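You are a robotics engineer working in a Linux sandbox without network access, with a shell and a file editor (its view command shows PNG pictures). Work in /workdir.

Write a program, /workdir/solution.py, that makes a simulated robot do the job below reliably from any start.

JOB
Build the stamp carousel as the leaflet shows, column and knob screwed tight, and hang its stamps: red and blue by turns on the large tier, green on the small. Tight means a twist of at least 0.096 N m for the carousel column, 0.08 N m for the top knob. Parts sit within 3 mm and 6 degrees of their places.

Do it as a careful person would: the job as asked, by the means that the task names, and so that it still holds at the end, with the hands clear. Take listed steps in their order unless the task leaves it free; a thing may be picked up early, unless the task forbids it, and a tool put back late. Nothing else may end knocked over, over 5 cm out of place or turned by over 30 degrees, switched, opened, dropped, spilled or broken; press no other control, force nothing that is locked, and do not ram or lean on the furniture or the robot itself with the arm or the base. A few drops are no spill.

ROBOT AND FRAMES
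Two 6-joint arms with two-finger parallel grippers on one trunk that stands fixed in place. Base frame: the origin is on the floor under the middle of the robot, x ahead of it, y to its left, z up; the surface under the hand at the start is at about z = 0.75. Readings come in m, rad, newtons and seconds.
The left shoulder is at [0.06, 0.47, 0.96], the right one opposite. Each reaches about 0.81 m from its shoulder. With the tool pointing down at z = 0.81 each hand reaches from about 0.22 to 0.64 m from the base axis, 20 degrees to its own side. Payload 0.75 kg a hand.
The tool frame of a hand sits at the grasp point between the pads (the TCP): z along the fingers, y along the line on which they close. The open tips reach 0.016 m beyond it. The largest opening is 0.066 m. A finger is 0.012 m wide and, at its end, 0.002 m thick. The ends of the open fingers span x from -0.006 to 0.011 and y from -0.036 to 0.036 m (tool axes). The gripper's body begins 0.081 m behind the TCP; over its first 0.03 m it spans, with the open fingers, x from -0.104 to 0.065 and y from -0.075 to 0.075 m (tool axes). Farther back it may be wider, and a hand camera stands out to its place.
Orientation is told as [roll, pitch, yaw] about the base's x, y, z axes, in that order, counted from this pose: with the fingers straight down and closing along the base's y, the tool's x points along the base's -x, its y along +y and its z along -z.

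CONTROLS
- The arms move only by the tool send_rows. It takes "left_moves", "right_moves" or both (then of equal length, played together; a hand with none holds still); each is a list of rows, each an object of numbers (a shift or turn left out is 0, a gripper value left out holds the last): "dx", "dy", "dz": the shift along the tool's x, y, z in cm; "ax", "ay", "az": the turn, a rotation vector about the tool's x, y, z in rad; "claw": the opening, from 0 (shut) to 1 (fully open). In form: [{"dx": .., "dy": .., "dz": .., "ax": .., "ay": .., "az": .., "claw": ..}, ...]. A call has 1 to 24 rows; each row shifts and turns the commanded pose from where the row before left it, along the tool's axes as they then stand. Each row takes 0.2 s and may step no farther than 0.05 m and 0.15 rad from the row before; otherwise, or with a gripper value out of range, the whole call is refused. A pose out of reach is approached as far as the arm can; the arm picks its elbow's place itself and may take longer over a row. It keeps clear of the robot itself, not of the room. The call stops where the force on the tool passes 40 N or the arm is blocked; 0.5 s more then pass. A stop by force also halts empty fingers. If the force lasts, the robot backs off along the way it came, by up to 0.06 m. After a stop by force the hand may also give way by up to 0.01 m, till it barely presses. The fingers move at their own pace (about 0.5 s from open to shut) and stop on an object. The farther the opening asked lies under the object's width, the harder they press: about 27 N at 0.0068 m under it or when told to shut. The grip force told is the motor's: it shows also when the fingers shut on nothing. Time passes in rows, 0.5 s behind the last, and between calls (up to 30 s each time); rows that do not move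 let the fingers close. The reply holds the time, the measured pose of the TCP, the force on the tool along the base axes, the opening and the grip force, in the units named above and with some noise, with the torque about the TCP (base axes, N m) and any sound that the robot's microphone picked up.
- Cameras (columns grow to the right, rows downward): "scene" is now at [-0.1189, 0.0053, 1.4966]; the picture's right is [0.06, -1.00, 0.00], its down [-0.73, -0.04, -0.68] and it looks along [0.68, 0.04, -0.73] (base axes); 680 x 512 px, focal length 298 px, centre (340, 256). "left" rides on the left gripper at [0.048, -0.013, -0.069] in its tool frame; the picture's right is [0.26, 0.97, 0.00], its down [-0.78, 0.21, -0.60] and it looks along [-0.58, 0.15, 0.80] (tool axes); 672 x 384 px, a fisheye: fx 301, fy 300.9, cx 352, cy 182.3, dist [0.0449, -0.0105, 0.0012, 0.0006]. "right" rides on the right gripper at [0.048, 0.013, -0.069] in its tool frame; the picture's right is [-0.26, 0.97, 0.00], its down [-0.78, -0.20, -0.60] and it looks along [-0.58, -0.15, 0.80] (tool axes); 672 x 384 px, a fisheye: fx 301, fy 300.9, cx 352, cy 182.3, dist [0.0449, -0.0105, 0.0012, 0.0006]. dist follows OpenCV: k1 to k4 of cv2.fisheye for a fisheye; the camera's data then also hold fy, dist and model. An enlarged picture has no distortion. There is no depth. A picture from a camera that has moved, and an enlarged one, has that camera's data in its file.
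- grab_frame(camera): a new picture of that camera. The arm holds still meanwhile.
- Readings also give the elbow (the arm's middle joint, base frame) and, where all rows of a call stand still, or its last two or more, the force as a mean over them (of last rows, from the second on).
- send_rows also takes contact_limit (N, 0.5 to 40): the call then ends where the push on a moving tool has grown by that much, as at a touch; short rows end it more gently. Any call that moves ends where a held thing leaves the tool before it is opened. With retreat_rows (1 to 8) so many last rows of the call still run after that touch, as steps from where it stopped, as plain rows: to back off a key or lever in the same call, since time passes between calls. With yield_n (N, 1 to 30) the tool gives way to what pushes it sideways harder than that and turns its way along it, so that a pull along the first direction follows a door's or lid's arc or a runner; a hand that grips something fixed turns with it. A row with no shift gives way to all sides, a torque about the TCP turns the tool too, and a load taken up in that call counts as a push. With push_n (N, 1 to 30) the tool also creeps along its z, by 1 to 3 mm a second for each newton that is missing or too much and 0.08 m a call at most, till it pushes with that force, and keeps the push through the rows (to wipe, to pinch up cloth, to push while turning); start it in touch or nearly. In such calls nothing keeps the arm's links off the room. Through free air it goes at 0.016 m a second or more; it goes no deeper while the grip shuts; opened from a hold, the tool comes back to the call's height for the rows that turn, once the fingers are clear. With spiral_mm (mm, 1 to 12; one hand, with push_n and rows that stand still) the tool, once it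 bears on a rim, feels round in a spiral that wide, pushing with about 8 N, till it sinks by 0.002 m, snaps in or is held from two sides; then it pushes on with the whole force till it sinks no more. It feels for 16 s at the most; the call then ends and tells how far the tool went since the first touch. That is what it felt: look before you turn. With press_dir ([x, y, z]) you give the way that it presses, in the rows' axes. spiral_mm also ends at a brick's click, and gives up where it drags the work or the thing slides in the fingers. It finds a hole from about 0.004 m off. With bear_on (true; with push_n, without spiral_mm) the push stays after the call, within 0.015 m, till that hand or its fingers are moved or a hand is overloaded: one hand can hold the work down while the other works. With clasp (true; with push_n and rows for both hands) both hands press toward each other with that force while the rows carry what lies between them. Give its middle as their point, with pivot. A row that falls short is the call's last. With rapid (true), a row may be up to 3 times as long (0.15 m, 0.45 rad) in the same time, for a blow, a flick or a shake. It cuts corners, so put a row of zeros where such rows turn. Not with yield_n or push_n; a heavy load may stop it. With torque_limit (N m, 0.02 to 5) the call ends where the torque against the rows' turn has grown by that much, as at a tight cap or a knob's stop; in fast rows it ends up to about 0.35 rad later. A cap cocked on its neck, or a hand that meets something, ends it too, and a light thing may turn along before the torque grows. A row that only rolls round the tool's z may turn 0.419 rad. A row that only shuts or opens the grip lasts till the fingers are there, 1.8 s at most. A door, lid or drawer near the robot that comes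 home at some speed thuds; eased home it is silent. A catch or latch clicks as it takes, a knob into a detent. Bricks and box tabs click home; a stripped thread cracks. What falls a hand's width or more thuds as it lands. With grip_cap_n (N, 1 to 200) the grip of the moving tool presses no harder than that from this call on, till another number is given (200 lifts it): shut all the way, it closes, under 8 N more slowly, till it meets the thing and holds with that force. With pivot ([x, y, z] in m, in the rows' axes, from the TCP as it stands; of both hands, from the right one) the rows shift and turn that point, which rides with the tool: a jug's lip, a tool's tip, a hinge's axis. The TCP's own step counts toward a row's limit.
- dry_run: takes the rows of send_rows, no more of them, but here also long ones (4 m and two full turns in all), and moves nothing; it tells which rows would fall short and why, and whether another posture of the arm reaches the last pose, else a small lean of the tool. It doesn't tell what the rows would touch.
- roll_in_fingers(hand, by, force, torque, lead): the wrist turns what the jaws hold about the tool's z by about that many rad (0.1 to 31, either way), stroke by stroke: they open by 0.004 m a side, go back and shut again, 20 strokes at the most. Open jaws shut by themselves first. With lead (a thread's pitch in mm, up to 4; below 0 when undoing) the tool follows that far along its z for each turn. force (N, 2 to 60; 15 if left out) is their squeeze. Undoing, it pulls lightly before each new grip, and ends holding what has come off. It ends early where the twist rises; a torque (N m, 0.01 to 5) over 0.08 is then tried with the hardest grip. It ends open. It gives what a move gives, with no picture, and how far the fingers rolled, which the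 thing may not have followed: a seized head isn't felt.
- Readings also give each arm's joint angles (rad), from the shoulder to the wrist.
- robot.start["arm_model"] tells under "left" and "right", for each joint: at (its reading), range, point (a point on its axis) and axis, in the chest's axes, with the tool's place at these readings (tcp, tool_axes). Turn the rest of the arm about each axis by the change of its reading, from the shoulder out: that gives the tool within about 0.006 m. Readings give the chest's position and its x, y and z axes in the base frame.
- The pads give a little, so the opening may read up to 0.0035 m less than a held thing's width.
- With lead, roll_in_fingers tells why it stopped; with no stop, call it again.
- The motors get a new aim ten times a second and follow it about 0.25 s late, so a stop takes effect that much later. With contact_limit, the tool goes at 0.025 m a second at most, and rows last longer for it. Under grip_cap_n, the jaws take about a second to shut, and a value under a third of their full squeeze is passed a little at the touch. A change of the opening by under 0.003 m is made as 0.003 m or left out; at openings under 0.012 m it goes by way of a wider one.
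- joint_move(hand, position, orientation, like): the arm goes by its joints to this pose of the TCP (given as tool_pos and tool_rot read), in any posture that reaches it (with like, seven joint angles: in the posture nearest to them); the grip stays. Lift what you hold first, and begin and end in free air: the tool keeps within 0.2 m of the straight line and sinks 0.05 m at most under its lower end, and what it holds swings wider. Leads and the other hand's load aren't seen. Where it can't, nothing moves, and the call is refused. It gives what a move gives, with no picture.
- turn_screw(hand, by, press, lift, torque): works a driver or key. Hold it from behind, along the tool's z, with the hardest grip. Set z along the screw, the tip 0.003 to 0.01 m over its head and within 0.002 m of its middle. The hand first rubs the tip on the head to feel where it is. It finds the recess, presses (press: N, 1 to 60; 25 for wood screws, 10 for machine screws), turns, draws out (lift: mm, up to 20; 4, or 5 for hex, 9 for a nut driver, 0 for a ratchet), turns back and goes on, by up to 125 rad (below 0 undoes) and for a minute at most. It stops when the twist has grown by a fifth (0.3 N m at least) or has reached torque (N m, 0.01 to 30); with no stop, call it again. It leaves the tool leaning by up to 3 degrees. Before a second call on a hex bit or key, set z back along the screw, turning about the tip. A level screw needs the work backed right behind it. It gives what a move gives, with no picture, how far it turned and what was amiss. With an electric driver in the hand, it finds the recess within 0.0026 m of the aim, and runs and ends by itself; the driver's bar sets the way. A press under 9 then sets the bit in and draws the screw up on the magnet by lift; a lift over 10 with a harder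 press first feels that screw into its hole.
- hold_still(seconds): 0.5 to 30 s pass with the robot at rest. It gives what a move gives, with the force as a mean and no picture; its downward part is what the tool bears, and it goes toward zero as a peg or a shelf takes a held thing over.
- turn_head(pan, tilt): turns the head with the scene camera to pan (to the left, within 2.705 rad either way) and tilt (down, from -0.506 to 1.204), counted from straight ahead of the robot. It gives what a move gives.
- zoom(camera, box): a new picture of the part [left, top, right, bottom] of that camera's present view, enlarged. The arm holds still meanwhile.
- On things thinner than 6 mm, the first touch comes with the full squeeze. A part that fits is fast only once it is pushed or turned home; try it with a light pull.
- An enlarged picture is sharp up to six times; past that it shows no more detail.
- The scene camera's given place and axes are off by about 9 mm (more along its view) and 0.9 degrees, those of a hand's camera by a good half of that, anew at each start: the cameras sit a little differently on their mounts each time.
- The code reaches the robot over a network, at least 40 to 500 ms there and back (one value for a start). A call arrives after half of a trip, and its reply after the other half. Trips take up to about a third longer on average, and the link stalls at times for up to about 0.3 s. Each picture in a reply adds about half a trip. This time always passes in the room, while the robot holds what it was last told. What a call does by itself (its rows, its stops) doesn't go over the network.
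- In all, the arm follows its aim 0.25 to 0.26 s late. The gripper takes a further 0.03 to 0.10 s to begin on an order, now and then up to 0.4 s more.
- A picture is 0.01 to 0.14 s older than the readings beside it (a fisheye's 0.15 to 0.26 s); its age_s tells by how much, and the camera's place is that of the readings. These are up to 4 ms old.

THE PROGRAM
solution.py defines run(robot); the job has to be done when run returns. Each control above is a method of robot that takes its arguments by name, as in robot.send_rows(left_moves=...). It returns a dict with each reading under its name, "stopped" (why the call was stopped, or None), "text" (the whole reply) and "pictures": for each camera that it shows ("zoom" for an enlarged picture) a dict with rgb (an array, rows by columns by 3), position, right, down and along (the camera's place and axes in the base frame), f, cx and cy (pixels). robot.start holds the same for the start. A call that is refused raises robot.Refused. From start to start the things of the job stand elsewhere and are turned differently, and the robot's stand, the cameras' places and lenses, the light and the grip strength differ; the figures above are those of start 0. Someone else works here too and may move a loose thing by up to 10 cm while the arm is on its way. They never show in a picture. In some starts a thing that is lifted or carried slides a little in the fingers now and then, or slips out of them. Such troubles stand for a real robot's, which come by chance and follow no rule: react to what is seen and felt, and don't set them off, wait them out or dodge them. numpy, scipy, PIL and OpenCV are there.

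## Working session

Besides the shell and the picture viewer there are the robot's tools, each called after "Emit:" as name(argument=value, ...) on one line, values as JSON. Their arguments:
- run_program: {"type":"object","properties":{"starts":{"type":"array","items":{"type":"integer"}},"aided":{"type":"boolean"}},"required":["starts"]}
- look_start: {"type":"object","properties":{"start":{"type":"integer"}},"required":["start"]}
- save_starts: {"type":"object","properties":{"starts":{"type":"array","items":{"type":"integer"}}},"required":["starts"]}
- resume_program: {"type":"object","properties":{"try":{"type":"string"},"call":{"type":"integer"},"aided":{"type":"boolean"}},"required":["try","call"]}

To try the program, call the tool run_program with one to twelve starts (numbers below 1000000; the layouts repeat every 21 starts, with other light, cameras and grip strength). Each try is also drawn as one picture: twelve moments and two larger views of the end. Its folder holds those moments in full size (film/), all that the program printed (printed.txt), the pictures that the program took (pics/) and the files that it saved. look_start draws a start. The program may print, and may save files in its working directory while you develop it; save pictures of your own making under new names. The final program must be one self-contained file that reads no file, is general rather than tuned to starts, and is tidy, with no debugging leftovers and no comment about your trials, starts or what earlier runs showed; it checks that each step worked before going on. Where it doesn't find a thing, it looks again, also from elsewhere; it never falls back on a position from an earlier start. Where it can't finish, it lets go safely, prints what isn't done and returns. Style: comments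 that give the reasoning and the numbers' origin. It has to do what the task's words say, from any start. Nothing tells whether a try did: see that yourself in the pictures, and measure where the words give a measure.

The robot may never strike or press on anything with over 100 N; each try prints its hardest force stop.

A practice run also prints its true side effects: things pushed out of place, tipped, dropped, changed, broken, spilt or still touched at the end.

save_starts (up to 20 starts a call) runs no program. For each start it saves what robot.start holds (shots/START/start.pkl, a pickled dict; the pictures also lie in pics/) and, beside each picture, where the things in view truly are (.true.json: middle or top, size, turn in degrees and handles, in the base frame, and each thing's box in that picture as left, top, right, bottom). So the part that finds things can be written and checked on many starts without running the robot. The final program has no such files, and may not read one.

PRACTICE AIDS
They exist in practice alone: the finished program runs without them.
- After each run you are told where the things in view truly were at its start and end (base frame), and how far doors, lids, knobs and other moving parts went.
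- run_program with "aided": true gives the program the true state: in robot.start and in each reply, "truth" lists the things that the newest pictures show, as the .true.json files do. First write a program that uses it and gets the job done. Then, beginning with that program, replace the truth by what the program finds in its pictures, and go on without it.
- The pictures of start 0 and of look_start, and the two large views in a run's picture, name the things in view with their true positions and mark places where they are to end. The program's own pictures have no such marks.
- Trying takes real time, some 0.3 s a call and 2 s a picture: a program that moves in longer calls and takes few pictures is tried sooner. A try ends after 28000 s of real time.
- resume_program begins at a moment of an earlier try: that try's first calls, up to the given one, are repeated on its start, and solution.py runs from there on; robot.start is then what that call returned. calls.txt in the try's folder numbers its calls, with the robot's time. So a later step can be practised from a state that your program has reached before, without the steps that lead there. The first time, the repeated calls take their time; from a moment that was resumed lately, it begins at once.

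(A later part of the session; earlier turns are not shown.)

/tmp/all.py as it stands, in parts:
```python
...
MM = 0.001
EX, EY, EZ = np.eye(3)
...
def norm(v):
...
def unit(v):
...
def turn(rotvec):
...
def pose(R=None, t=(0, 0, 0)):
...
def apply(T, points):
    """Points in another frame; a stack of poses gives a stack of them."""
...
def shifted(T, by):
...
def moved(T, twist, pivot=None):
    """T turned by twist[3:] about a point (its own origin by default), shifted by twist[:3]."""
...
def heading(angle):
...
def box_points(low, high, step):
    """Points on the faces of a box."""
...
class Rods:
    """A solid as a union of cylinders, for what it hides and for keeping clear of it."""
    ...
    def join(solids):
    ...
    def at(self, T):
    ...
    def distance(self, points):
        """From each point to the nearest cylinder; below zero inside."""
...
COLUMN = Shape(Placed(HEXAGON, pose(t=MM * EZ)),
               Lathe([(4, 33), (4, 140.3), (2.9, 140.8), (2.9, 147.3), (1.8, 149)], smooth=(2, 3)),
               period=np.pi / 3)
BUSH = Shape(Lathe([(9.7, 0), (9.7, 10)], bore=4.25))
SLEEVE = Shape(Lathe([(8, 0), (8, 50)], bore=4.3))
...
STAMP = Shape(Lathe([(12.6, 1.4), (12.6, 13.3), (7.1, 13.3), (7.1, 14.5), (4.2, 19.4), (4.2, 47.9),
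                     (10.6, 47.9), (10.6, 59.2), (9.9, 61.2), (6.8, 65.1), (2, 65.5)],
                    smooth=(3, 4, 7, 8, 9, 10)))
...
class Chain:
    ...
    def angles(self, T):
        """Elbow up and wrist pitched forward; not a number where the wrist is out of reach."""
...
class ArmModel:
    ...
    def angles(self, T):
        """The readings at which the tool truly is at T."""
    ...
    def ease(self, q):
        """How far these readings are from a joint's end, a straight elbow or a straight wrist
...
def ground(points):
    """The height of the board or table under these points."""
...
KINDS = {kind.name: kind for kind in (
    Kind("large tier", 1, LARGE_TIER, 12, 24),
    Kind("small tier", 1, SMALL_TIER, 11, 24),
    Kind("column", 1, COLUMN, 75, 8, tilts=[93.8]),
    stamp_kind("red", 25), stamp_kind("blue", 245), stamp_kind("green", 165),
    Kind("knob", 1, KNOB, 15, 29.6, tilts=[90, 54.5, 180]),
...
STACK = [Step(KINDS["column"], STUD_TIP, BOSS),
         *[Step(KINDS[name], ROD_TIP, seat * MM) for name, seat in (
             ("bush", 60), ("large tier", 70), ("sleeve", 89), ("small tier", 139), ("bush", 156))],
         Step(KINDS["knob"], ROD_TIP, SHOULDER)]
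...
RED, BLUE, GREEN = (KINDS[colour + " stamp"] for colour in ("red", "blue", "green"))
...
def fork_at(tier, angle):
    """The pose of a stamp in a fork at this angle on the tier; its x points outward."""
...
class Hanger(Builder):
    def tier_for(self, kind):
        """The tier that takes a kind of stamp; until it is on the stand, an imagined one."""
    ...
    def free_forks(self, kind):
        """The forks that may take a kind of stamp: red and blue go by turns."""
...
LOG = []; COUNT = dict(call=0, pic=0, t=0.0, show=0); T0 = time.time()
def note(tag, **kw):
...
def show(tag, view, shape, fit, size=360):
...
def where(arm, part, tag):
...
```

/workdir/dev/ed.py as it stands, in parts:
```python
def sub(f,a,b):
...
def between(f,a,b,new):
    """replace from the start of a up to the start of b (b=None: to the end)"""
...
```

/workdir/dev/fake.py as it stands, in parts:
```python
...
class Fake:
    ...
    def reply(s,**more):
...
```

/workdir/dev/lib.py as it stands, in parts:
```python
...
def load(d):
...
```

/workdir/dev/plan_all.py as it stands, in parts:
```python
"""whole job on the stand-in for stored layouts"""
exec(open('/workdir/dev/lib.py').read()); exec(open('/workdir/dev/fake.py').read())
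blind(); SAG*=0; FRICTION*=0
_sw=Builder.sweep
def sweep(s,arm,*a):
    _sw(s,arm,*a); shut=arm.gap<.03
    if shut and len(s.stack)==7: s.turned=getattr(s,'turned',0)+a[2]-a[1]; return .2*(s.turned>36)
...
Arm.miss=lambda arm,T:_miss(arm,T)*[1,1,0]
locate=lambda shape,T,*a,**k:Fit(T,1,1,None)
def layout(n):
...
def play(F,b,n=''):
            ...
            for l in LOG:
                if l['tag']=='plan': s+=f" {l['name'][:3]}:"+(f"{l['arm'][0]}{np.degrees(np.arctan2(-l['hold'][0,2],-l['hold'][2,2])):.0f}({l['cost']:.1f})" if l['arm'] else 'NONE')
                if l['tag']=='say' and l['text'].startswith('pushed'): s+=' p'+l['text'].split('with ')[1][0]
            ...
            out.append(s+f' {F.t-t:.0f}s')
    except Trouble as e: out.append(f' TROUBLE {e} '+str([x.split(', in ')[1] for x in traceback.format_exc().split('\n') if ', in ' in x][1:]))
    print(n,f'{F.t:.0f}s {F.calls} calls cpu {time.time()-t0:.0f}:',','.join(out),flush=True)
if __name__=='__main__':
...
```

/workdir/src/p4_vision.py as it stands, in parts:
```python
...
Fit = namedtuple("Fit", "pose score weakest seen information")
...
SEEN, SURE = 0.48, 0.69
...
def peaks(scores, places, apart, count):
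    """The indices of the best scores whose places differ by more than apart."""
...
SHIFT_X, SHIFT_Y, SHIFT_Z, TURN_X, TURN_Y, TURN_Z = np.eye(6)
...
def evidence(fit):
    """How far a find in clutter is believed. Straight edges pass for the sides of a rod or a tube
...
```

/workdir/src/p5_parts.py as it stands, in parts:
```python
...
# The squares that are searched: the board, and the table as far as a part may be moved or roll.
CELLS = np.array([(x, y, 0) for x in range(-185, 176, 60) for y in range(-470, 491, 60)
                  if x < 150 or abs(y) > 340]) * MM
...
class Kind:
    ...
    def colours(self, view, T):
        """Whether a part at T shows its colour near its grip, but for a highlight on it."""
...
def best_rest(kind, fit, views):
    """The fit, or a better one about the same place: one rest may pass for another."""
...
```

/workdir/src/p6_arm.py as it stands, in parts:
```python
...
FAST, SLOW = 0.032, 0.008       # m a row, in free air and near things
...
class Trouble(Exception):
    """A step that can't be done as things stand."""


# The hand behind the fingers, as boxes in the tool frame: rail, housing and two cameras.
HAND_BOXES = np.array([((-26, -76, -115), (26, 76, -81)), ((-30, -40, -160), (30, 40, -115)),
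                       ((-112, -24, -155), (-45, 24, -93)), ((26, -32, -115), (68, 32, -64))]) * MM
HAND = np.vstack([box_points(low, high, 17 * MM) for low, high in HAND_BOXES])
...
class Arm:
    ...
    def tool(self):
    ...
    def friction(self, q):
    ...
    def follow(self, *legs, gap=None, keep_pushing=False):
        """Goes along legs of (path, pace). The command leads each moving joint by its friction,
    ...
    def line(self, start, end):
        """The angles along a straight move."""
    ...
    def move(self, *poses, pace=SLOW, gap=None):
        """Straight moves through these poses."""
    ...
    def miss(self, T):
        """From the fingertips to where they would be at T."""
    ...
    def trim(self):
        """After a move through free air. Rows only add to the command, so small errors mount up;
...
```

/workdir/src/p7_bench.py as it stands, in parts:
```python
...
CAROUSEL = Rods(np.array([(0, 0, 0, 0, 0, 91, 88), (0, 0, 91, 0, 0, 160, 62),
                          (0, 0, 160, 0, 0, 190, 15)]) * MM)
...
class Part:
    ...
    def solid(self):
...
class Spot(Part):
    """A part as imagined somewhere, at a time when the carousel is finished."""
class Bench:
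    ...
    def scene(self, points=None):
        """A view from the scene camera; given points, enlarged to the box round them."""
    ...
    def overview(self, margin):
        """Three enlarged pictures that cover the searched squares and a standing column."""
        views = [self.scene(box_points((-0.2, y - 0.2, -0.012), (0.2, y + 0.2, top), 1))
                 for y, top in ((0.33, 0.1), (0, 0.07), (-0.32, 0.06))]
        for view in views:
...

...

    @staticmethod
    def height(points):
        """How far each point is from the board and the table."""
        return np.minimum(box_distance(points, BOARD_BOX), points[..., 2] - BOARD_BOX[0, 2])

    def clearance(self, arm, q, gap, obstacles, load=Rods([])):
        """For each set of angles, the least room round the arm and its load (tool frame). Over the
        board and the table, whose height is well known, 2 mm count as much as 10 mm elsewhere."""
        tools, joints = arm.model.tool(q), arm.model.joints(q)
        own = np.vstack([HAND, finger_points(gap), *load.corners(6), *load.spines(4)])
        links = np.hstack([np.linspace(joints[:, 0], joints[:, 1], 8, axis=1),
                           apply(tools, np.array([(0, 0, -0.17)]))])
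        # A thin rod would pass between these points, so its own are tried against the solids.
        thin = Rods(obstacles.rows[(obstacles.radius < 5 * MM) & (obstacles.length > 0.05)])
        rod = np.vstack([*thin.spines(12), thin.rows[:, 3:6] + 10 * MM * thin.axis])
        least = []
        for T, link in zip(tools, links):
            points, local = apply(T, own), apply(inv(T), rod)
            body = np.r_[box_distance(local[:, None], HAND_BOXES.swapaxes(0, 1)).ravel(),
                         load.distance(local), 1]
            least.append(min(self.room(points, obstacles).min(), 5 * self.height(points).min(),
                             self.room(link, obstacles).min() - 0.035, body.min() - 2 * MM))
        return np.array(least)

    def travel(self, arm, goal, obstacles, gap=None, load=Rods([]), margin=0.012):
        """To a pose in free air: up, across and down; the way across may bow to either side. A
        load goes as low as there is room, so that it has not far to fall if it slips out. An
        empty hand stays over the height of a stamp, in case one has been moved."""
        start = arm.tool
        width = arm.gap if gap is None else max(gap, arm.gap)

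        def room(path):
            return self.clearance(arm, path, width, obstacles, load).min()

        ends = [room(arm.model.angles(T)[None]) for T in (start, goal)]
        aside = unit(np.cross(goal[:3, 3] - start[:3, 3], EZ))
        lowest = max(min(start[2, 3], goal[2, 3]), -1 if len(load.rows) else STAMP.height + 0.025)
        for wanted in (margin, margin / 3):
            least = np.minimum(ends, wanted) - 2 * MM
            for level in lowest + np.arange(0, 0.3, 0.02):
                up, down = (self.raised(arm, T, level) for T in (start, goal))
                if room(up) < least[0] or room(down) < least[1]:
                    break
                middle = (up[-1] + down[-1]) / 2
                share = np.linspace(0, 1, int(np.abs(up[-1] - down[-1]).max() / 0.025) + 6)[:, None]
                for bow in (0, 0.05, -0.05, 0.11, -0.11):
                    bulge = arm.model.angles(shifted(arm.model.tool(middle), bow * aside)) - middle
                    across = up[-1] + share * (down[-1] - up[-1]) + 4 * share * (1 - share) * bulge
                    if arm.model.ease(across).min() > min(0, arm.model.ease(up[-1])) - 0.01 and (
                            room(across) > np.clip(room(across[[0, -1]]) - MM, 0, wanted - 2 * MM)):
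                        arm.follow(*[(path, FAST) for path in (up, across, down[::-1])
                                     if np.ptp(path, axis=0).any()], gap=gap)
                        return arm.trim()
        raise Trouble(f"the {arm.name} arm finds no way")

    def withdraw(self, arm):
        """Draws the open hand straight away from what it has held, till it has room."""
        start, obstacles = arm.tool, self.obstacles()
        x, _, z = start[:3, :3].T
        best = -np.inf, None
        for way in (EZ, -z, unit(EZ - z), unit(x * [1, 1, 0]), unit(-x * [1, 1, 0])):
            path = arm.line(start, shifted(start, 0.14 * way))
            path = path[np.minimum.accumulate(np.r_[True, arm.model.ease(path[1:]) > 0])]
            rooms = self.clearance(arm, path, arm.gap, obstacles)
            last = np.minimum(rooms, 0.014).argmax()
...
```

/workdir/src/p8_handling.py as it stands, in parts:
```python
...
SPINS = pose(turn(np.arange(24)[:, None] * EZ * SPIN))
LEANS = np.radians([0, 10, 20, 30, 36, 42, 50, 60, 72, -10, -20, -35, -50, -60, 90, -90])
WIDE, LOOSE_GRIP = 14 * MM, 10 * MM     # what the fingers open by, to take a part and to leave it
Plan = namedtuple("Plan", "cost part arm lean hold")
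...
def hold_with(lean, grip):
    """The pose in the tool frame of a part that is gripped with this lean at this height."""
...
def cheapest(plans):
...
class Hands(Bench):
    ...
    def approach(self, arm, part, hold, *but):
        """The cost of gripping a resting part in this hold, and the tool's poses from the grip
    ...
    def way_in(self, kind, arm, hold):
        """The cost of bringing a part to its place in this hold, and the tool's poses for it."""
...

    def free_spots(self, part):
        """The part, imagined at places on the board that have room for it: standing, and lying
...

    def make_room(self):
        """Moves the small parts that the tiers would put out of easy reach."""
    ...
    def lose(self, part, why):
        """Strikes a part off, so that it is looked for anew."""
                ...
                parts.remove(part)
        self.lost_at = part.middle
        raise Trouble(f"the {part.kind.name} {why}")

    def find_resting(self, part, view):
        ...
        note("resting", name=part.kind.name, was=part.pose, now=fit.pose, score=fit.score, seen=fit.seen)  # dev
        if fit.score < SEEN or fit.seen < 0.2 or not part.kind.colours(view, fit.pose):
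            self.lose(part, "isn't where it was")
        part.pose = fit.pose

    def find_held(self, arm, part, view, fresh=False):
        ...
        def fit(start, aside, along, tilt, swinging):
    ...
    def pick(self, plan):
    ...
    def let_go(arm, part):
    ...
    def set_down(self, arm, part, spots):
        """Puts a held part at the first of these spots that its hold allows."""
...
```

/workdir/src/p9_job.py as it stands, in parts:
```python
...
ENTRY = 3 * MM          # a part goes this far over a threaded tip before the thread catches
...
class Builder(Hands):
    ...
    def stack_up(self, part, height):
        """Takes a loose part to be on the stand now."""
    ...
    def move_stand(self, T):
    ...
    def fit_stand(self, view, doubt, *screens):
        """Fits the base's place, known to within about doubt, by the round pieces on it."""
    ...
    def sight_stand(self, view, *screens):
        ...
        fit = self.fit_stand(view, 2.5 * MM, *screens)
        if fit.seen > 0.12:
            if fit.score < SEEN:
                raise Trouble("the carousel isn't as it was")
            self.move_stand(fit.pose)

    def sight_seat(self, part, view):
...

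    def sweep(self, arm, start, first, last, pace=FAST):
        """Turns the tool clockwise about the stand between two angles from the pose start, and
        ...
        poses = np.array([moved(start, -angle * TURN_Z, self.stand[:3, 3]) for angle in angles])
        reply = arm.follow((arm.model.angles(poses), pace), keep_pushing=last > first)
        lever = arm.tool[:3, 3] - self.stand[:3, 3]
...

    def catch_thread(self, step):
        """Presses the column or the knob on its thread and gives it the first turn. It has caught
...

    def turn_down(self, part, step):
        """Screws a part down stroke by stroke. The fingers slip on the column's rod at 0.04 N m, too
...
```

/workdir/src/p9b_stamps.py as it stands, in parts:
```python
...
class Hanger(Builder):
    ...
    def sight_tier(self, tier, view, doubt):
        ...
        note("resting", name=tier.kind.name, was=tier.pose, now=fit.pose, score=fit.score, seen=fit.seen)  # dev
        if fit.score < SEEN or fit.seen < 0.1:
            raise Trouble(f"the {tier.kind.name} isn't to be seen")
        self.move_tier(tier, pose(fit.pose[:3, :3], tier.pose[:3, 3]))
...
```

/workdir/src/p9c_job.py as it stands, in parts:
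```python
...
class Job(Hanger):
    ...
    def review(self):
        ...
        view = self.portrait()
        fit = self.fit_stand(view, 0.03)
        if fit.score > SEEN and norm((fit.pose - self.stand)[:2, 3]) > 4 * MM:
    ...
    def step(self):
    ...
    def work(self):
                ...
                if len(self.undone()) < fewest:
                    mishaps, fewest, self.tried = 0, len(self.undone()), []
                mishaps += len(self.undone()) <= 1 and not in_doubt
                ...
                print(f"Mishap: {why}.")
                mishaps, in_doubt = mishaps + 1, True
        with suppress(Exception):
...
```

View /tmp/a.png

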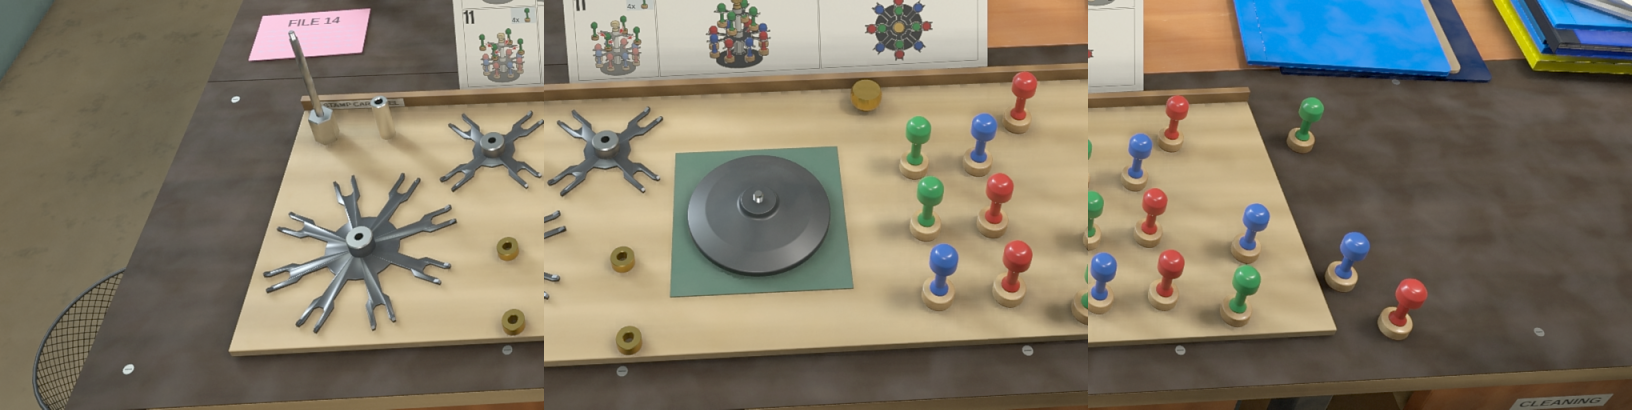

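```bash
cd /workdir && cat > /tmp/e2.py <<'EOF'
import sys; sys.path.insert(0,'/workdir/dev')
from ed import *
sub('p5_parts.py','for x in range(-185, 176, 60) for y in range(-470, 491, 60)','for x in range(-170, 191, 60) for y in range(-530, 431, 60)')
sub('p7_bench.py','''        views = [self.scene(box_points((-0.2, y - 0.2, -0.012), (0.2, y + 0.2, top), 1))
                 for y, top in ((0.33, 0.1), (0, 0.07), (-0.32, 0.06))]''','''        views = [self.scene(box_points((-0.18, y - 0.19, -0.012), (0.19, y + 0.19, top), 1))
                 for y, top in ((0.28, 0.1), (-0.04, 0.07), (-0.37, 0.06))]''')

# ---- travel
between('p7_bench.py','    def travel(self','    def withdraw','''    def travel(self, arm, goal, obstacles, gap=None, load=Rods([]), margin=0.012):
        """To a pose in free air: up, across and down; the way across may bow to either side. A
        load goes as low as there is room, so that it has not far to fall if it slips out. An
        empty hand stays over the height of a stamp, in case one has been moved."""
        start = arm.tool
        width = arm.gap if gap is None else max(gap, arm.gap)

        def room(path):
            return self.clearance(arm, path, width, obstacles, load).min()

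        ends = [room(arm.model.angles(T)[None]) for T in (start, goal)]
        aside = unit(np.cross(goal[:3, 3] - start[:3, 3], EZ))
        lowest = max(min(start[2, 3], goal[2, 3]), -1 if len(load.rows) else STAMP.height + 0.025)
        for wanted in (margin, margin / 3):
            for level in lowest + np.arange(0, 0.3, 0.02):
                up, down = (self.way_up(arm, T, level, room, min(end, wanted) - 2 * MM)
                            for T, end in zip((start, goal), ends))
                if not (up and down):
                    break
                first, last = up[-1][-1], down[-1][-1]
                middle = (first + last) / 2
                share = np.linspace(0, 1, int(np.abs(last - first).max() / 0.025) + 6)[:, None]
                for bow in (0, 0.05, -0.05, 0.11, -0.11):
                    bulge = arm.model.angles(shifted(arm.model.tool(middle), bow * aside)) - middle
                    across = first + share * (last - first) + 4 * share * (1 - share) * bulge
                    if arm.model.ease(across).min() > min(0, arm.model.ease(first)) - 0.01 and (
                            room(across) > np.clip(room(across[[0, -1]]) - MM, 0, wanted - 2 * MM)):
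                        legs = [*up, across, *[leg[::-1] for leg in down[::-1]]]
                        arm.follow(*[(leg, FAST) for leg in legs if np.ptp(leg, axis=0).max() > 1e-6],
                                   gap=gap)
                        return arm.trim()
        raise Trouble(f"the {arm.name} arm finds no way")

    def way_up(self, arm, T, level, room, least):
        """Legs of angles from T up to a level, or as far as the arm reaches, with the least room
        asked for. From under a tier, the first leg leads outward."""
        outward = unit((T - self.stand)[:3, 3] * [1, 1, 0])
        for by in (0, 0.035, 0.07):
            side = shifted(T, by * outward)
            out, rise = arm.line(T, side), arm.line(side, shifted(side, max(level - T[2, 3], 0) * EZ))
            legs = [out, self.reached(arm, rise)]
            if (not by or arm.model.ease(out).min() > 0) and room(np.vstack(legs)[2:]) >= least and (
                    not by or room(out) >= least):
                return legs
        return []

    @staticmethod
    def reached(arm, path):
        """As much of a path of angles as the arm can be steered along."""
        return path[np.minimum.accumulate(np.r_[True, arm.model.ease(path[1:]) > 0])]

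''')
sub('p7_bench.py','''            path = arm.line(start, shifted(start, 0.14 * way))
            path = path[np.minimum.accumulate(np.r_[True, arm.model.ease(path[1:]) > 0])]
''','''            path = self.reached(arm, arm.line(start, shifted(start, 0.14 * way)))
''')
between('p7_bench.py','''    @staticmethod
    def raised''','''    @staticmethod
    def parking''','')
sub('p7_bench.py','''            if (not by or arm.model.ease(out).min() > 0) and room(np.vstack(legs)[2:]) >= least and (
                    not by or room(out) >= least):
                return legs
''','''            if not by or arm.model.ease(out).min() > 0:
                if room(np.vstack(legs)) >= least:
                    return legs
''')

# ---- handling
sub('p8_handling.py','''LEANS = np.radians([0, 10, 20, 30, 36, 42, 50, 60, 72, -10, -20, -35, -50, -60, 90, -90])
''','''LEANS = np.radians([0, 10, 20, 30, 36, 42, 50, 60, 72, 90, 120, 135,
                    -10, -20, -35, -50, -60, -90, -120, -135])
AWKWARD = 6.0           # the cost of a plan beyond which the part is rather put elsewhere first
''')
between('p8_handling.py','    def free_spots','    def make_room','''    def free_spots(self, part, shun=np.full(3, np.inf)):
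        """The part, imagined at places on the board that have room for it and are 15 cm from a
        point to shun: standing, and lying in eight ways at the roomiest three."""
        spots = np.array([(x, y, 0) for x in range(-95, 111, 20) for y in range(-310, 311, 20)]) * MM
        spots = spots[norm(spots - shun) > 0.15]
        obstacles = Rods.join([self.obstacles(part), CAROUSEL.at(self.stand)])
        room = np.min([self.room(spots + z * EZ, obstacles) for z in (0.005, 0.04, 0.07)], axis=0)
        room = np.minimum(room - part.kind.shape.radius - 0.012, 0.04)
        spots = spots[peaks(room * (1 - norm(spots - part.middle)), spots, 0.06, 18)]
        return ([Spot(part.kind, pose(t=spot)) for spot in spots],
                [Spot(part.kind, pose(t=spot) @ spin @ rest)
                 for rest in part.kind.rests[1:2] for spot in spots[:3] for spin in SPINS[::3]])

    def relocate(self, part, limit=np.inf, **shun):
        """Sets a part down where the way on from there costs least, and less than the limit. If it
        rests so that it can't be stood up, it is laid down. Tells whether there was such a place."""
        kind, suits = part.kind, self.suits(part.kind)
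        taking = lru_cache(None)(lambda arm, lean: self.approach(arm, part, hold_with(lean, kind.grip))[0])
        if all(taking(arm, lean) == np.inf for lean in LEANS for arm in self.arms):
            return False
        for spots in self.free_spots(part, **shun)[:1 if part.upright else 2]:
            costs = [self.plan(there, suits, part).cost for there in spots]
            for k in np.argsort(costs)[:np.less(costs, limit).sum()]:
                plan = self.plan(spots[k], taking, part)._replace(part=part)
                if plan.cost < np.inf:
                    note("say", text=f"relocating {kind.name} to {(spots[k].middle * 1e3).round()} tilt {spots[k].pose[2, 2]:.1f} with {plan.arm.name} lean {plan.lean:.2f} cost {plan.cost:.1f} later {costs[k]:.1f}")  # dev
                    self.pick(plan)
                    self.set_down(plan.arm, part, [spots[k], *spots])
                    return True
        return False

    def in_the_way(self, part):
        """The fewest of its nearest neighbours without which a part could be taken to its place, or
        else be gripped at all; the one that settles it comes first."""
        near = sorted((other for other in self.loose if other is not part),
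                      key=lambda other: other.solid.distance(part.middle))[:5]
        for suits in (self.suits(part.kind), lambda arm, lean: 0):
            for n in range(len(near)):
                if self.plan(part, suits, *near[:n + 1]).cost < np.inf:
                    return near[n::-1]
        return []

    def prepare(self, kind):
        """A plan for taking the handiest part of a kind to its place. If there is no good one, such
        a part is first put elsewhere, or else one that is in its way."""
        for _ in range(6):
            parts, suits = [part for part in self.loose if part.kind is kind], self.suits(kind)
            if not parts:
                raise Trouble(f"no {kind.name} is to be found")
            plan = cheapest(self.plan(part, suits) for part in parts)
            note("plan", name=kind.name, cost=plan.cost, arm=plan.arm and plan.arm.name, hold=plan.hold)  # dev
            if plan.cost < AWKWARD or not any(self.relocate(part, plan.cost - 2) for part in parts):
                if plan.cost < np.inf:
                    return plan
                if not any(self.relocate(other, shun=part.middle)
                           for part in parts for other in self.in_the_way(part)):
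                    self.lose(parts[0], "can't be got at")
        raise Trouble(f"neither hand gets at the {kind.name}")

''')
sub('p8_handling.py','''        self.lost_at = part.middle
        raise''','''        self.lost_at = part.middle
        self.mirages.append((part.kind, part.middle))
        raise''')
sub('p8_handling.py','''        if fit.score < SEEN or fit.seen < 0.2 or not part.kind.colours(view, fit.pose):
            self.lose(part, "isn't where it was")
        part.pose = fit.pose
''','''        best = fit if evidence(fit) > SURE else best_rest(part.kind, fit, [view])
        if evidence(best) > max(evidence(fit) + 0.08, 0.6):
            show("otherwise " + part.kind.name, view, shape, best)  # dev
            part.pose = best.pose
            raise Rethink(f"the {part.kind.name} rests otherwise than thought")
        if fit.score < SEEN or fit.seen < 0.2 or not part.kind.colours(view, fit.pose):
            self.lose(part, "isn't where it was")
        part.pose = fit.pose
''')
sub('p6_arm.py','''    """A step that can't be done as things stand."""
''','''    """A step that can't be done as things stand."""


class Rethink(Trouble):
    """A step has to be planned anew, but it is known where everything is."""
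''')
sub('p9c_job.py','mishaps, in_doubt = mishaps + 1, True','mishaps, in_doubt = mishaps + 1, not isinstance(why, Rethink)')
sub('p9c_job.py','''mishaps, fewest, self.tried = 0, len(self.undone()), []''','''mishaps, fewest, self.tried, self.mirages = 0, len(self.undone()), [], []''')

# ---- screwing
between('p9_job.py','    def sweep(self','        reply = arm.follow','''    def sweep(self, arm, start, first, last, pace=FAST, drop=0.0):
        """Turns the tool clockwise about the stand between two angles from the pose start, lowering
        it by drop, and tells the torque about the stand that the arm then reads against that turn."""
        twists = np.linspace(-first * TURN_Z, -last * TURN_Z - drop * SHIFT_Z,
                             int(abs(last - first) / 0.05) + 2)
        poses = np.array([moved(start, twist, self.stand[:3, 3]) for twist in twists])
''')
between('p9_job.py','    def catch_thread','    def turn_down','''    @staticmethod
    def held_back(arm):
        """Whether a thread keeps the hand from rising. One that has caught gives by about 1 mm to a
        pull of 5 mm, which is some 5 N; a free hand may stay 3 mm behind by friction."""
        down = arm.tool
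        for pull, give in ((5 * MM, 1.2 * MM), (9 * MM, 4 * MM)):
            arm.move(shifted(down, pull * EZ))
            note("say", text=f"pulled {pull * 1e3:.0f}: rise {-arm.miss(down)[2] * 1e3:.1f} f {arm.reply[arm.name + '_force']}")  # dev
            if arm.miss(down)[2] > -give:
                arm.move(down)
                return True
        return False

    def catch_thread(self, step):
        """Presses the column or the knob on its thread and gives it the first turn. The command goes
        5 mm deeper than the part can, for heights are known to 2 mm only. The tip's chamfer guides it
        from about 1.3 mm off, so further tries are that far aside, and then twice that."""
        plan = self.prepare(step.kind)
        arm, part = plan.arm, plan.part
        self.pick(plan)
        _, run, angle = self.way_in(step.kind, arm, plan.hold)
        for n, aside in enumerate(np.array([0, 0, 1, 1, 1, 1, 2, 2, 2]) * 1.3 * MM):
            top = self.line_up(arm, part, step.tip, run[0], aside * heading(2.4 * n))
            down = shifted(top, (step.tip - ENTRY - 2 * MM - (top @ part.hold)[2, 3]) * EZ)
            arm.move(down, pace=SLOW / 3)
            where(arm, part, f"pressed at {(self.stand[:2, 3] * 1e3).round(1)}")  # dev
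            self.sweep(arm, down, 0, angle, drop=3 * MM)
            where(arm, part, f"first stroke {angle:.1f}")  # dev
            if self.held_back(arm):
                self.let_go(arm, part)
                self.stack_up(part, step.tip - ENTRY)
                return self.check_seat(arm, part)
            arm.move(shifted(arm.tool, 0.015 * EZ))
        raise Trouble(f"the {step.kind.name} doesn't catch on its thread")

''')
sub('p9_job.py','''        if fit.seen > 0.12:
            if fit.score < SEEN:
                raise Trouble("the carousel isn't as it was")
            self.move_stand(fit.pose)
''','''        if fit.seen > 0.12 and fit.score > SEEN:
            self.move_stand(fit.pose)
        elif fit.seen > 0.3 or fit.seen > 0.12 and fit.score < 0.36:
            raise Trouble("the carousel isn't as it was")
''')
sub('p9b_stamps.py','''        if fit.score < SEEN or fit.seen < 0.1:
            raise''','''        if fit.seen < 0.15:                     # hidden by the arm
            return np.zeros(3)
        if fit.score < SEEN:
            raise''')
sub('p9c_job.py','self.fit_stand(view, 0.03)','self.fit_stand(view, 0.04)')
sub('/workdir/dev/plan_all.py','Fit(T,1,1,None)','Fit(T,1,1,1,None)')
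EOF
python3 /tmp/e2.py && python3 build.py && (python3 dev/plan_all.py 0 12 2 > /tmp/o1.txt 2>&1 &  python3 dev/plan_all.py 9 3 16 > /tmp/o2.txt 2>&1; wait); cat /tmp/o1.txt /tmp/o2.txt
```

```text
Traceback (most recent call last):
  File "/workdir/dev/plan_all.py", line 42, in <module>
    for n in map(int,sys.argv[1:]): play(*layout(n),n)
                                    ~~~~^^^^^^^^^^^^^^
  File "/workdir/dev/plan_all.py", line 32, in play
    LOG.clear(); t=F.t; b.step(); b.tried=[]
                        ~~~~~~^^
  File "/tmp/all.py", line 2367, in step
    return self.build()
           ~~~~~~~~~~^^
  File "/tmp/all.py", line 1957, in build
    (self.catch_thread if step.kind.shape in PITCH else self.thread)(step)
    ~~~~~~~~~~~~~~~~~~~~~~~~~~~~~~~~~~~~~~~~~~~~~~~~~~~~~~~~~~~~~~~~^^^^^^
  File "/tmp/all.py", line 1847, in catch_thread
    self.sweep(arm, down, 0, angle, drop=3 * MM)
    ~~~~~~~~~~^^^^^^^^^^^^^^^^^^^^^^^^^^^^^^^^^^
TypeError: sweep() got an unexpected keyword argument 'drop'
Traceback (most recent call last):
  File "/workdir/dev/plan_all.py", line 42, in <module>
    for n in map(int,sys.argv[1:]): play(*layout(n),n)
                                    ~~~~^^^^^^^^^^^^^^
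  File "/workdir/dev/plan_all.py", line 32, in play
    LOG.clear(); t=F.t; b.step(); b.tried=[]
                        ~~~~~~^^
  File "/tmp/all.py", line 2367, in step
    return self.build()
           ~~~~~~~~~~^^
  File "/tmp/all.py", line 1957, in build
    (self.catch_thread if step.kind.shape in PITCH else self.thread)(step)
    ~~~~~~~~~~~~~~~~~~~~~~~~~~~~~~~~~~~~~~~~~~~~~~~~~~~~~~~~~~~~~~~~^^^^^^
  File "/tmp/all.py", line 1847, in catch_thread
    self.sweep(arm, down, 0, angle, drop=3 * MM)
    ~~~~~~~~~~^^^^^^^^^^^^^^^^^^^^^^^^^^^^^^^^^^
TypeError: sweep() got an unexpected keyword argument 'drop'
```

```bash
cd /workdir && sed -i 's/^def sweep(s,arm,\*a):/def sweep(s,arm,*a,**k):/; s/_sw(s,arm,\*a); shut/_sw(s,arm,*a,**k); shut/' dev/plan_all.py && (python3 dev/plan_all.py 0 12 2 > /tmp/o1.txt 2>&1 &  python3 dev/plan_all.py 9 3 16 > /tmp/o2.txt 2>&1; wait); cat /tmp/o1.txt /tmp/o2.txt
```

```text
0 1494s 499 calls cpu 94:  [relocating knob to [-95. 130.  11.] tilt 1.0 with left lean 0.35 cost 1.9 later 1.8] col:l-0(1.7) 60s, [turning column with left lean -0.00 angle 3.14 cost 1.24] 195s, bus:l20(2.3) 33s, lar:l30(1.9) 34s, sle:l10(1.1) 37s, sma:l-0(0.9) 31s, bus:l10(1.4) 33s, kno:l-10(1.7) 32s, [turning knob with left lean -0.00 angle 3.14 cost 1.24] 288s, red:r30(1.2) 35s, red:r30(1.2) pl 79s, red:r30(1.2) pl 80s, red:r30(1.3) pl 81s, blu:r30(1.2) pr 37s, blu:r30(1.2) pl 81s, blu:r30(1.2) pl 83s, blu:r30(1.2) pl 81s, gre:l20(1.1) 40s, gre:l30(1.1) 25s, gre:r36(1.2) 33s, gre:r50(1.5) pl 77s, pr 15s
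12 1337s 468 calls cpu 132:  [relocating knob to [ 85. 210.  11.] tilt 1.0 with left lean -0.35 cost 2.1 later 1.7] [relocating bush to [-95. 130.   5.] tilt 1.0 with left lean 0.00 cost 1.4 later 1.1] col:l-0(1.7) 84s, [turning column with left lean -0.00 angle 3.14 cost 1.24] 195s, bus:l20(2.4) 33s, lar:l30(2.0) 34s, sle:l-0(1.0) 36s, sma:l-0(0.9) 31s, bus:l-0(1.2) 31s, kno:l-0(1.7) 32s, [turning knob with left lean -0.00 angle 3.14 cost 1.24] 288s, red:r20(1.2) 35s, red:r20(1.2) pr 58s, red:r20(1.2) pr 60s, red:r20(1.3) pr 61s, blu:r20(1.2) 26s, blu:r20(1.2) 23s, blu:r20(1.2) pr 64s, blu:r50(1.5) pr 71s, gre:r20(1.1) 24s, gre:r20(1.1) pr 44s, gre:r20(1.1) pr 45s, gre:r30(1.2) pr 46s, pr 10s
2 1499s 502 calls cpu 143:  [relocating knob to [ 85. 210.  11.] tilt 1.0 with left lean -0.17 cost 1.6 later 1.7] col:l-0(1.6) 61s, [turning column with left lean -0.00 angle 3.14 cost 1.23] 195s, bus:l20(2.4) 39s, lar:l30(1.9) 43s, sle:l-0(1.1) 37s, sma:l-0(0.9) 31s, bus:l-90(6.4) [relocating bush to [-95. 210.  10.] tilt 0.0 with left lean -1.57 cost 6.3 later 2.3] bus:l42(2.3) 59s, kno:l-0(1.7) 36s, [turning knob with left lean -0.00 angle 3.14 cost 1.23] 288s, red:l20(1.3) 26s, red:l20(1.3) pl 62s, red:l30(1.3) pl 67s, red:r36(1.4) pl 89s, blu:r36(1.4) 24s, blu:r36(1.4) pl 79s, blu:l30(1.4) pl 74s, blu:r36(1.4) pl pl 107s, gre:l20(1.1) 37s, gre:l20(1.1) pl 43s, gre:l20(1.2) pl 50s, gre:r42(1.5) 33s, pr 13s
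9 1414s 491 calls cpu 88:  [relocating knob to [ 85. 210.  11.] tilt 1.0 with left lean 0.63 cost 4.2 later 2.1] col:l-0(1.8) 56s, [turning column with left lean -0.00 angle 3.14 cost 1.36] 200s, bus:l20(2.3) 38s, lar:l30(1.9) 34s, sle:l10(1.2) 35s, sma:l10(1.0) 31s, bus:l-0(1.3) 31s, kno:l-0(2.1) 33s, [turning knob with left lean 0.52 angle 2.62 cost 1.51] 297s, red:r20(1.2) 35s, red:r20(1.2) pr 57s, red:l30(1.4) pr 69s, red:r50(1.5) pl 91s, blu:r20(1.2) 22s, blu:r30(1.3) pr 57s, blu:r20(1.3) pl 80s, blu:r20(1.3) pl 80s, gre:r20(1.1) 22s, gre:r20(1.1) 22s, gre:r30(1.2) pr 57s, gre:r30(1.2) pr 47s, pr 16s
3 1354s 473 calls cpu 105:  [relocating knob to [ 85. 210.  11.] tilt 1.0 with left lean -0.35 cost 2.0 later 1.7] [relocating bush to [-95. 130.   5.] tilt 1.0 with left lean 0.00 cost 1.3 later 1.1] col:l-0(1.6) 79s, [turning column with left lean -0.00 angle 3.14 cost 1.23] 195s, bus:l20(2.4) 40s, lar:l30(2.0) 41s, sle:l50(3.2) 41s, sma:l-0(0.9) 33s, bus:l-0(1.2) 31s, kno:l-0(1.7) 33s, [turning knob with left lean -0.00 angle 3.14 cost 1.21] 288s, red:r30(1.3) 37s, red:r30(1.3) pr 44s, red:r30(1.3) pr 46s, red:r30(1.4) pr 49s, blu:r30(1.3) 25s, blu:r30(1.3) 24s, blu:r30(1.3) pl 94s, blu:r30(1.3) pr 50s, gre:r30(1.1) 23s, gre:r30(1.1) 22s, gre:r30(1.2) pl 71s, gre:r30(1.2) pl 67s, pr 15s
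16 1385s 474 calls cpu 116:  col:l-0(1.6) 33s, [turning column with left lean -0.00 angle 3.14 cost 1.21] 195s, bus:l20(2.4) 33s, lar:l30(1.9) 34s, sle:l-0(1.0) 36s, sma:l-0(0.9) 31s, bus:l-90(8.0) [relocating bush to [-95. 130.  10.] tilt 0.0 with left lean 1.57 cost 7.7 later 2.7] bus:l50(2.7) 65s, kno:l10(2.6) 35s, [turning knob with left lean -0.00 angle 3.14 cost 1.22] 288s, red:r30(1.2) 34s, red:l20(1.3) 38s, red:r30(1.3) pl 70s, red:r30(1.3) pl 83s, blu:r30(1.2) 22s, blu:r30(1.2) 22s, blu:r30(1.3) pl 96s, blu:r30(1.3) pl 81s, gre:l20(1.1) 40s, gre:l20(1.1) 23s, gre:l20(1.1) pl 51s, gre:r30(1.2) pl 61s, pr 11s
```

```bash
cd /workdir && sed -i 's/^AWKWARD = 6.0 /AWKWARD = 9.0 /' src/p8_handling.py && cat > dev/plan_drop.py <<'EOF'
"""stand-in: one step with its part dropped at random. plan_drop.py seed0 seed1 [kind]"""
__name__='x'; exec(open('/workdir/dev/plan_all.py').read())
def staged(n,level,rng):
    F,b=layout(n)
    for st in STACK[:min(level,7)]:
        p=[p for p in b.loose if p.kind is st.kind][0]; p.pose=pose(turn(rng.uniform(0,6.3)*EZ)); b.stack_up(p,st.seat); p.slack=False
    for k in ([RED]*4+[BLUE]*4+[GREEN]*4)[:max(level-7,0)]:
        p=[p for p in b.loose if p.kind is k][0]; t=b.tier_for(k); f=b.free_forks(k)[0]; b.loose.remove(p); p.pose=fork_at(t,f*t.kind.shape.period); t.stamps[f]=p
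    return F,b
def case(seed,want=None):
    rng=np.random.default_rng(seed); n=rng.choice([0,2,3,5,7,9,12,14,16,19])
    levels={'column':[0],'bush':[1,5],'sleeve':[3],'knob':[6],'stamp':[7,10,14,18],'tier':[2,4]}
    level=rng.choice(levels[want or rng.choice(['column','bush','sleeve','knob','knob','stamp','stamp','stamp','tier'])])
    F,b=staged(n,level,rng); kind=STACK[level].kind if level<7 else ([RED]*4+[BLUE]*4+[GREEN]*4)[level-7]
    own=[p for p in b.loose if p.kind is kind]; p=own[0]
    if kind.hue or kind.shape is BUSH:   # the others of its kind count as used up elsewhere
        for q in own[1:]: q.kind=KINDS['knob'] if kind.shape is BUSH else [k for k in (RED,BLUE,GREEN) if k is not kind][0]
    for _ in range(3000):
        ri=rng.integers(len(kind.rests)); ri=1 if kind.hue or kind.shape in(COLUMN,SLEEVE) else ri
        c=(p.middle*rng.uniform(.4,1)+rng.normal(0,.035,3))*[1,1,0]; c[2]=ground(c)
        T=pose(turn(rng.uniform(0,6.3)*EZ),c)@kind.rests[ri]; P=apply(T,kind.shape.corners)
        if b.room(P,b.obstacles(p)).min()>.001 and np.ptp(ground(P))==0 and P[:,0].min()>-.18: break
    else: return None
    p.pose=T; return F,b,f'{seed} lay{n} lv{level} {kind.name} r{ri} {(p.middle*1e3).round()}'
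for seed in range(*map(int,sys.argv[1:3])):
    c=case(seed,*sys.argv[3:])
    if not c: continue
    F,b,text=c; LOG.clear(); t0=time.time()
    try: b.step(); res='ok'
    except Trouble as e: res=f'TROUBLE {e} '+str([x.split(', in ')[1] for x in traceback.format_exc().split('\n') if ', in ' in x][2:])
    s=''
    for l in LOG:
        if l['tag']=='plan': s+=' '+(f"{l['arm'][0]}{np.degrees(np.arctan2(-l['hold'][0,2],-l['hold'][2,2])):.0f}({l['cost']:.1f})" if l['arm'] else 'NONE')
        if l['tag']=='say' and l['text'].startswith('reloc'): w=l['text'].split(); s+=f" [{w[1]} {l['text'].split('tilt ')[1].split(' cost')[0].replace('with ','')}]"
    print(text,s,res,f'cpu {time.time()-t0:.0f}',flush=True)
EOF
(timeout 560 python3 dev/plan_drop.py 0 25 > /tmp/o1.txt 2>&1 & timeout 560 python3 dev/plan_drop.py 25 50 > /tmp/o2.txt 2>&1; wait); cat /tmp/o1.txt /tmp/o2.txt | cut -c1-260
```

```text
0 lay16 lv14 blue stamp r1 [  23. -125.   12.]  NONE [green 1.0 right lean 0.35] NONE [green 1.0 right lean 0.52] l72(3.0) ok cpu 28
1 lay7 lv6 knob r1 [ 89. -72.  15.]  NONE TROUBLE the knob can't be got at ['build', 'catch_thread', 'prepare', 'lose'] cpu 2
2 lay16 lv3 sleeve r1 [ 91. 289.   8.]  l72(5.7) ok cpu 2
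3 lay16 lv0 column r1 [ 47. 222.  10.]  NONE [large 1.0 left lean -0.17] l50(5.0) ok cpu 19
4 lay14 lv4 small tier r0 [77. 66.  8.]  l-0(1.2) TROUBLE the left arm finds no way ['build', 'thread', 'line_up', 'carry', 'travel'] cpu 4
5 lay12 lv7 red stamp r1 [ -22. -222.   12.]  r72(2.7) ok cpu 11
6 lay7 lv6 knob r1 [ 76. -85.  15.]  NONE [blue 1.0 right lean 0.35] NONE [green 1.0 right lean 0.35] NONE [green 1.0 right lean 0.52] NONE [red 1.0 left lean 0.52] NONE [red 1.0 left lean 0.35] NONE [red 1.0 right lean 0.35] TROUBLE neither hand gets at the k
7 lay19 lv14 blue stamp r1 [   6. -251.   12.]  r72(2.8) ok cpu 9
8 lay14 lv3 sleeve r1 [ 52. 272.   8.]  l-90(6.3) ok cpu 1
9 lay7 lv18 green stamp r1 [ -61. -191.   12.]  r50(1.4) ok cpu 6
10 lay14 lv2 large tier r0 [-25. 258.  10.]  [knob 1.0 left lean 0.17] [bush 1.0 left lean -0.17] l30(1.9) ok cpu 36
11 lay2 lv5 bush r0 [-91.  61.   5.]  l-10(2.1) ok cpu 4
12 lay12 lv3 sleeve r1 [113. 364.  -4.]  l-90(6.8) ok cpu 3
13 lay16 lv18 green stamp r1 [  43. -164.   12.]  l72(3.1) ok cpu 14
14 lay2 lv14 blue stamp r1 [ 126. -179.   12.]  NONE TROUBLE the blue stamp can't be got at ['hang', 'prepare', 'lose'] cpu 3
15 lay19 lv14 blue stamp r1 [ -37. -308.   12.]  r60(2.0) ok cpu 10
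16 lay9 lv18 green stamp r1 [ -16. -127.   12.]  r72(2.9) ok cpu 5
17 lay14 lv7 red stamp r1 [ -37. -162.   12.]  NONE [green 1.0 left lean 0.35] NONE [blue 1.0 right lean 0.52] l90(3.8) ok cpu 29
18 lay16 lv6 knob r3 [ 84. -78.  11.]  NONE [blue 1.0 right lean 0.35] NONE [green 1.0 left lean 0.52] NONE [green 1.0 right lean 0.35] NONE [knob 0.0 right lean -2.36] r72(11.1) [knob 0.0 right lean 1.26] r50(6.7) ok cpu 56
19 lay9 lv6 knob r1 [ 93. -59.  15.]  NONE TROUBLE the knob can't be got at ['build', 'catch_thread', 'prepare', 'lose'] cpu 1
20 lay16 lv3 sleeve r1 [ 29. 149.   8.]  l-90(6.9) ok cpu 2
21 lay5 lv10 red stamp r1 [  95. -177.   12.]  r90(4.7) ok cpu 9
22 lay14 lv6 knob r3 [120. -76.  11.]  NONE TROUBLE the knob can't be got at ['build', 'catch_thread', 'prepare', 'lose'] cpu 2
23 lay0 lv10 red stamp r1 [  27. -187.   12.]  NONE [green 1.0 left lean 0.52] l72(2.8) ok cpu 28
24 lay5 lv3 sleeve r1 [103. 185.   8.]  l-90(7.9) ok cpu 1
25 lay9 lv5 bush r0 [ 43. 168.   5.]  l10(1.3) ok cpu 1
26 lay16 lv6 knob r2 [109. -71.  13.]  NONE TROUBLE the knob can't be got at ['build', 'catch_thread', 'prepare', 'lose'] cpu 2
27 lay0 lv7 red stamp r1 [ -92. -431.   -0.]  r50(1.5) ok cpu 10
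28 lay12 lv7 red stamp r1 [  16. -186.   12.]  NONE [green 1.0 right lean 0.35] NONE [blue 1.0 left lean 0.52] r90(3.8) ok cpu 35
29 lay19 lv0 column r1 [31. 79. 10.]  [bush 1.0 left lean 0.00] [bush 1.0 left lean -0.17] NONE TROUBLE the column can't be got at ['build', 'catch_thread', 'prepare', 'lose'] cpu 54
30 lay2 lv3 sleeve r1 [ 66. 407.  -4.]  l60(4.1) ok cpu 1
31 lay9 lv2 large tier r0 [-19. 238.  10.]  l30(1.9) ok cpu 21
32 lay16 lv5 bush r1 [-145.  -30.   -2.]  NONE TROUBLE the bush can't be got at ['build', 'thread', 'prepare', 'lose'] cpu 5
33 lay16 lv6 knob r3 [ 65. -90.  11.]  NONE [blue 1.0 right lean 0.35] NONE [green 1.0 right lean 0.35] NONE [knob 0.0 right lean -2.36] r72(11.1) [knob 0.0 right lean 1.26] r50(6.7) ok cpu 47
34 lay0 lv0 column r1 [ 18. 105.  10.]  [knob 1.0 left lean 0.35] l90(12.4) [column 1.0 left lean 1.57] l-0(1.7) ok cpu 29
35 lay2 lv6 knob r1 [129.  -2.  15.]  NONE TROUBLE the knob can't be got at ['build', 'catch_thread', 'prepare', 'lose'] cpu 1
36 lay5 lv1 bush r0 [-34.  72.   5.]  l20(2.6) ok cpu 1
37 lay2 lv14 blue stamp r1 [  30. -147.   12.]  r-50(6.3) ok cpu 10
38 lay3 lv6 knob r2 [110. -74.  13.]  NONE TROUBLE the knob can't be got at ['build', 'catch_thread', 'prepare', 'lose'] cpu 2
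39 lay19 lv6 knob r3 [118. -90.  11.]  NONE TROUBLE the knob can't be got at ['build', 'catch_thread', 'prepare', 'lose'] cpu 3
40 lay9 lv7 red stamp r1 [ -78. -159.   12.]  NONE [blue 1.0 right lean 0.35] r90(5.0) ok cpu 16
41 lay12 lv4 small tier r0 [ 49. 127.   8.]  l-0(1.0) ok cpu 3
42 lay0 lv14 blue stamp r1 [  85. -118.   12.]  NONE TROUBLE the blue stamp can't be got at ['hang', 'prepare', 'lose'] cpu 3
43 lay9 lv10 red stamp r1 [ -60. -331.   12.]  NONE [green 1.0 right lean 0.52] r50(2.2) ok cpu 15
44 lay12 lv5 bush r0 [75. -9.  5.]  NONE TROUBLE the bush can't be got at ['build', 'thread', 'prepare', 'lose'] cpu 21
45 lay19 lv14 blue stamp r1 [  -9. -237.   12.]  r72(2.5) ok cpu 12
46 lay9 lv2 large tier r0 [-32. 254.  10.]  l30(1.9) ok cpu 22
47 lay0 lv14 blue stamp r1 [ 41. -89.  12.]  NONE TROUBLE the blue stamp can't be got at ['hang', 'prepare', 'lose'] cpu 2
48 lay2 lv6 knob r1 [117.   1.  15.]  NONE TROUBLE the knob can't be got at ['build', 'catch_thread', 'prepare', 'lose'] cpu 2
49 lay0 lv6 knob r1 [ 12. -85.  15.]  NONE TROUBLE the knob can't be got at ['build', 'catch_thread', 'prepare', 'lose'] cpu 1
```

```bash
cd /workdir && grep -n "hold_with\|\.lean\|plan\.hold\|kind\.grip\|kind\.width\|LEANS" src/*.py dev/plan*.py dev/r.py | grep -v "^src/p8" | cut -c1-170
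```

```text
src/p5_parts.py:28:        self.grip, self.width, self.lean = grip * MM, width * MM, lean
src/p5_parts.py:88:                shifts = square[kind.painted(view, apply(T, kind.grip * EZ) + square[:, :3])]
src/p9_job.py:92:        cost, k = self.best_run(arm, runs, kind.width + LOOSE_GRIP,
src/p9_job.py:133:        top = self.line_up(arm, part, step.tip, self.way_in(step.kind, arm, plan.hold)[1][0])
src/p9_job.py:154:            if self.clearance(arm, q[k, None], step.kind.width + LOOSE_GRIP, obstacles)[0] < 2 * MM:
src/p9_job.py:196:        _, run, angle = self.way_in(step.kind, arm, plan.hold)
src/p9_job.py:216:        holds = [hold_with(lean, kind.grip) for lean in LEANS if 0 <= lean < 1]
src/p9_job.py:224:        arm.grip(min(kind.width + 0.03, OPEN))
src/p9_job.py:225:        self.travel(arm, run[0], self.obstacles(), gap=min(kind.width + 0.03, OPEN))
src/p9_job.py:245:            self.clasp(arm, part, kind.width)
src/p9_job.py:248:            arm.grip(kind.width + LOOSE_GRIP)
src/p9_job.py:263:            grips = [column.pose @ spin @ inv(hold_with(lean, 22 * MM))
src/p9b_stamps.py:173:        fork, run = self.fetch_fork(kind, arm, plan.hold)
src/p9b_stamps.py:191:            arm.grip(kind.width + LOOSE_GRIP)
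dev/plan_all.py:26:        return min([(q.solid.distance(p),q.kind.width) for q in b.loose+b.fitted if q.solid.distance(p)<.003],default=(0,0))[1]
```

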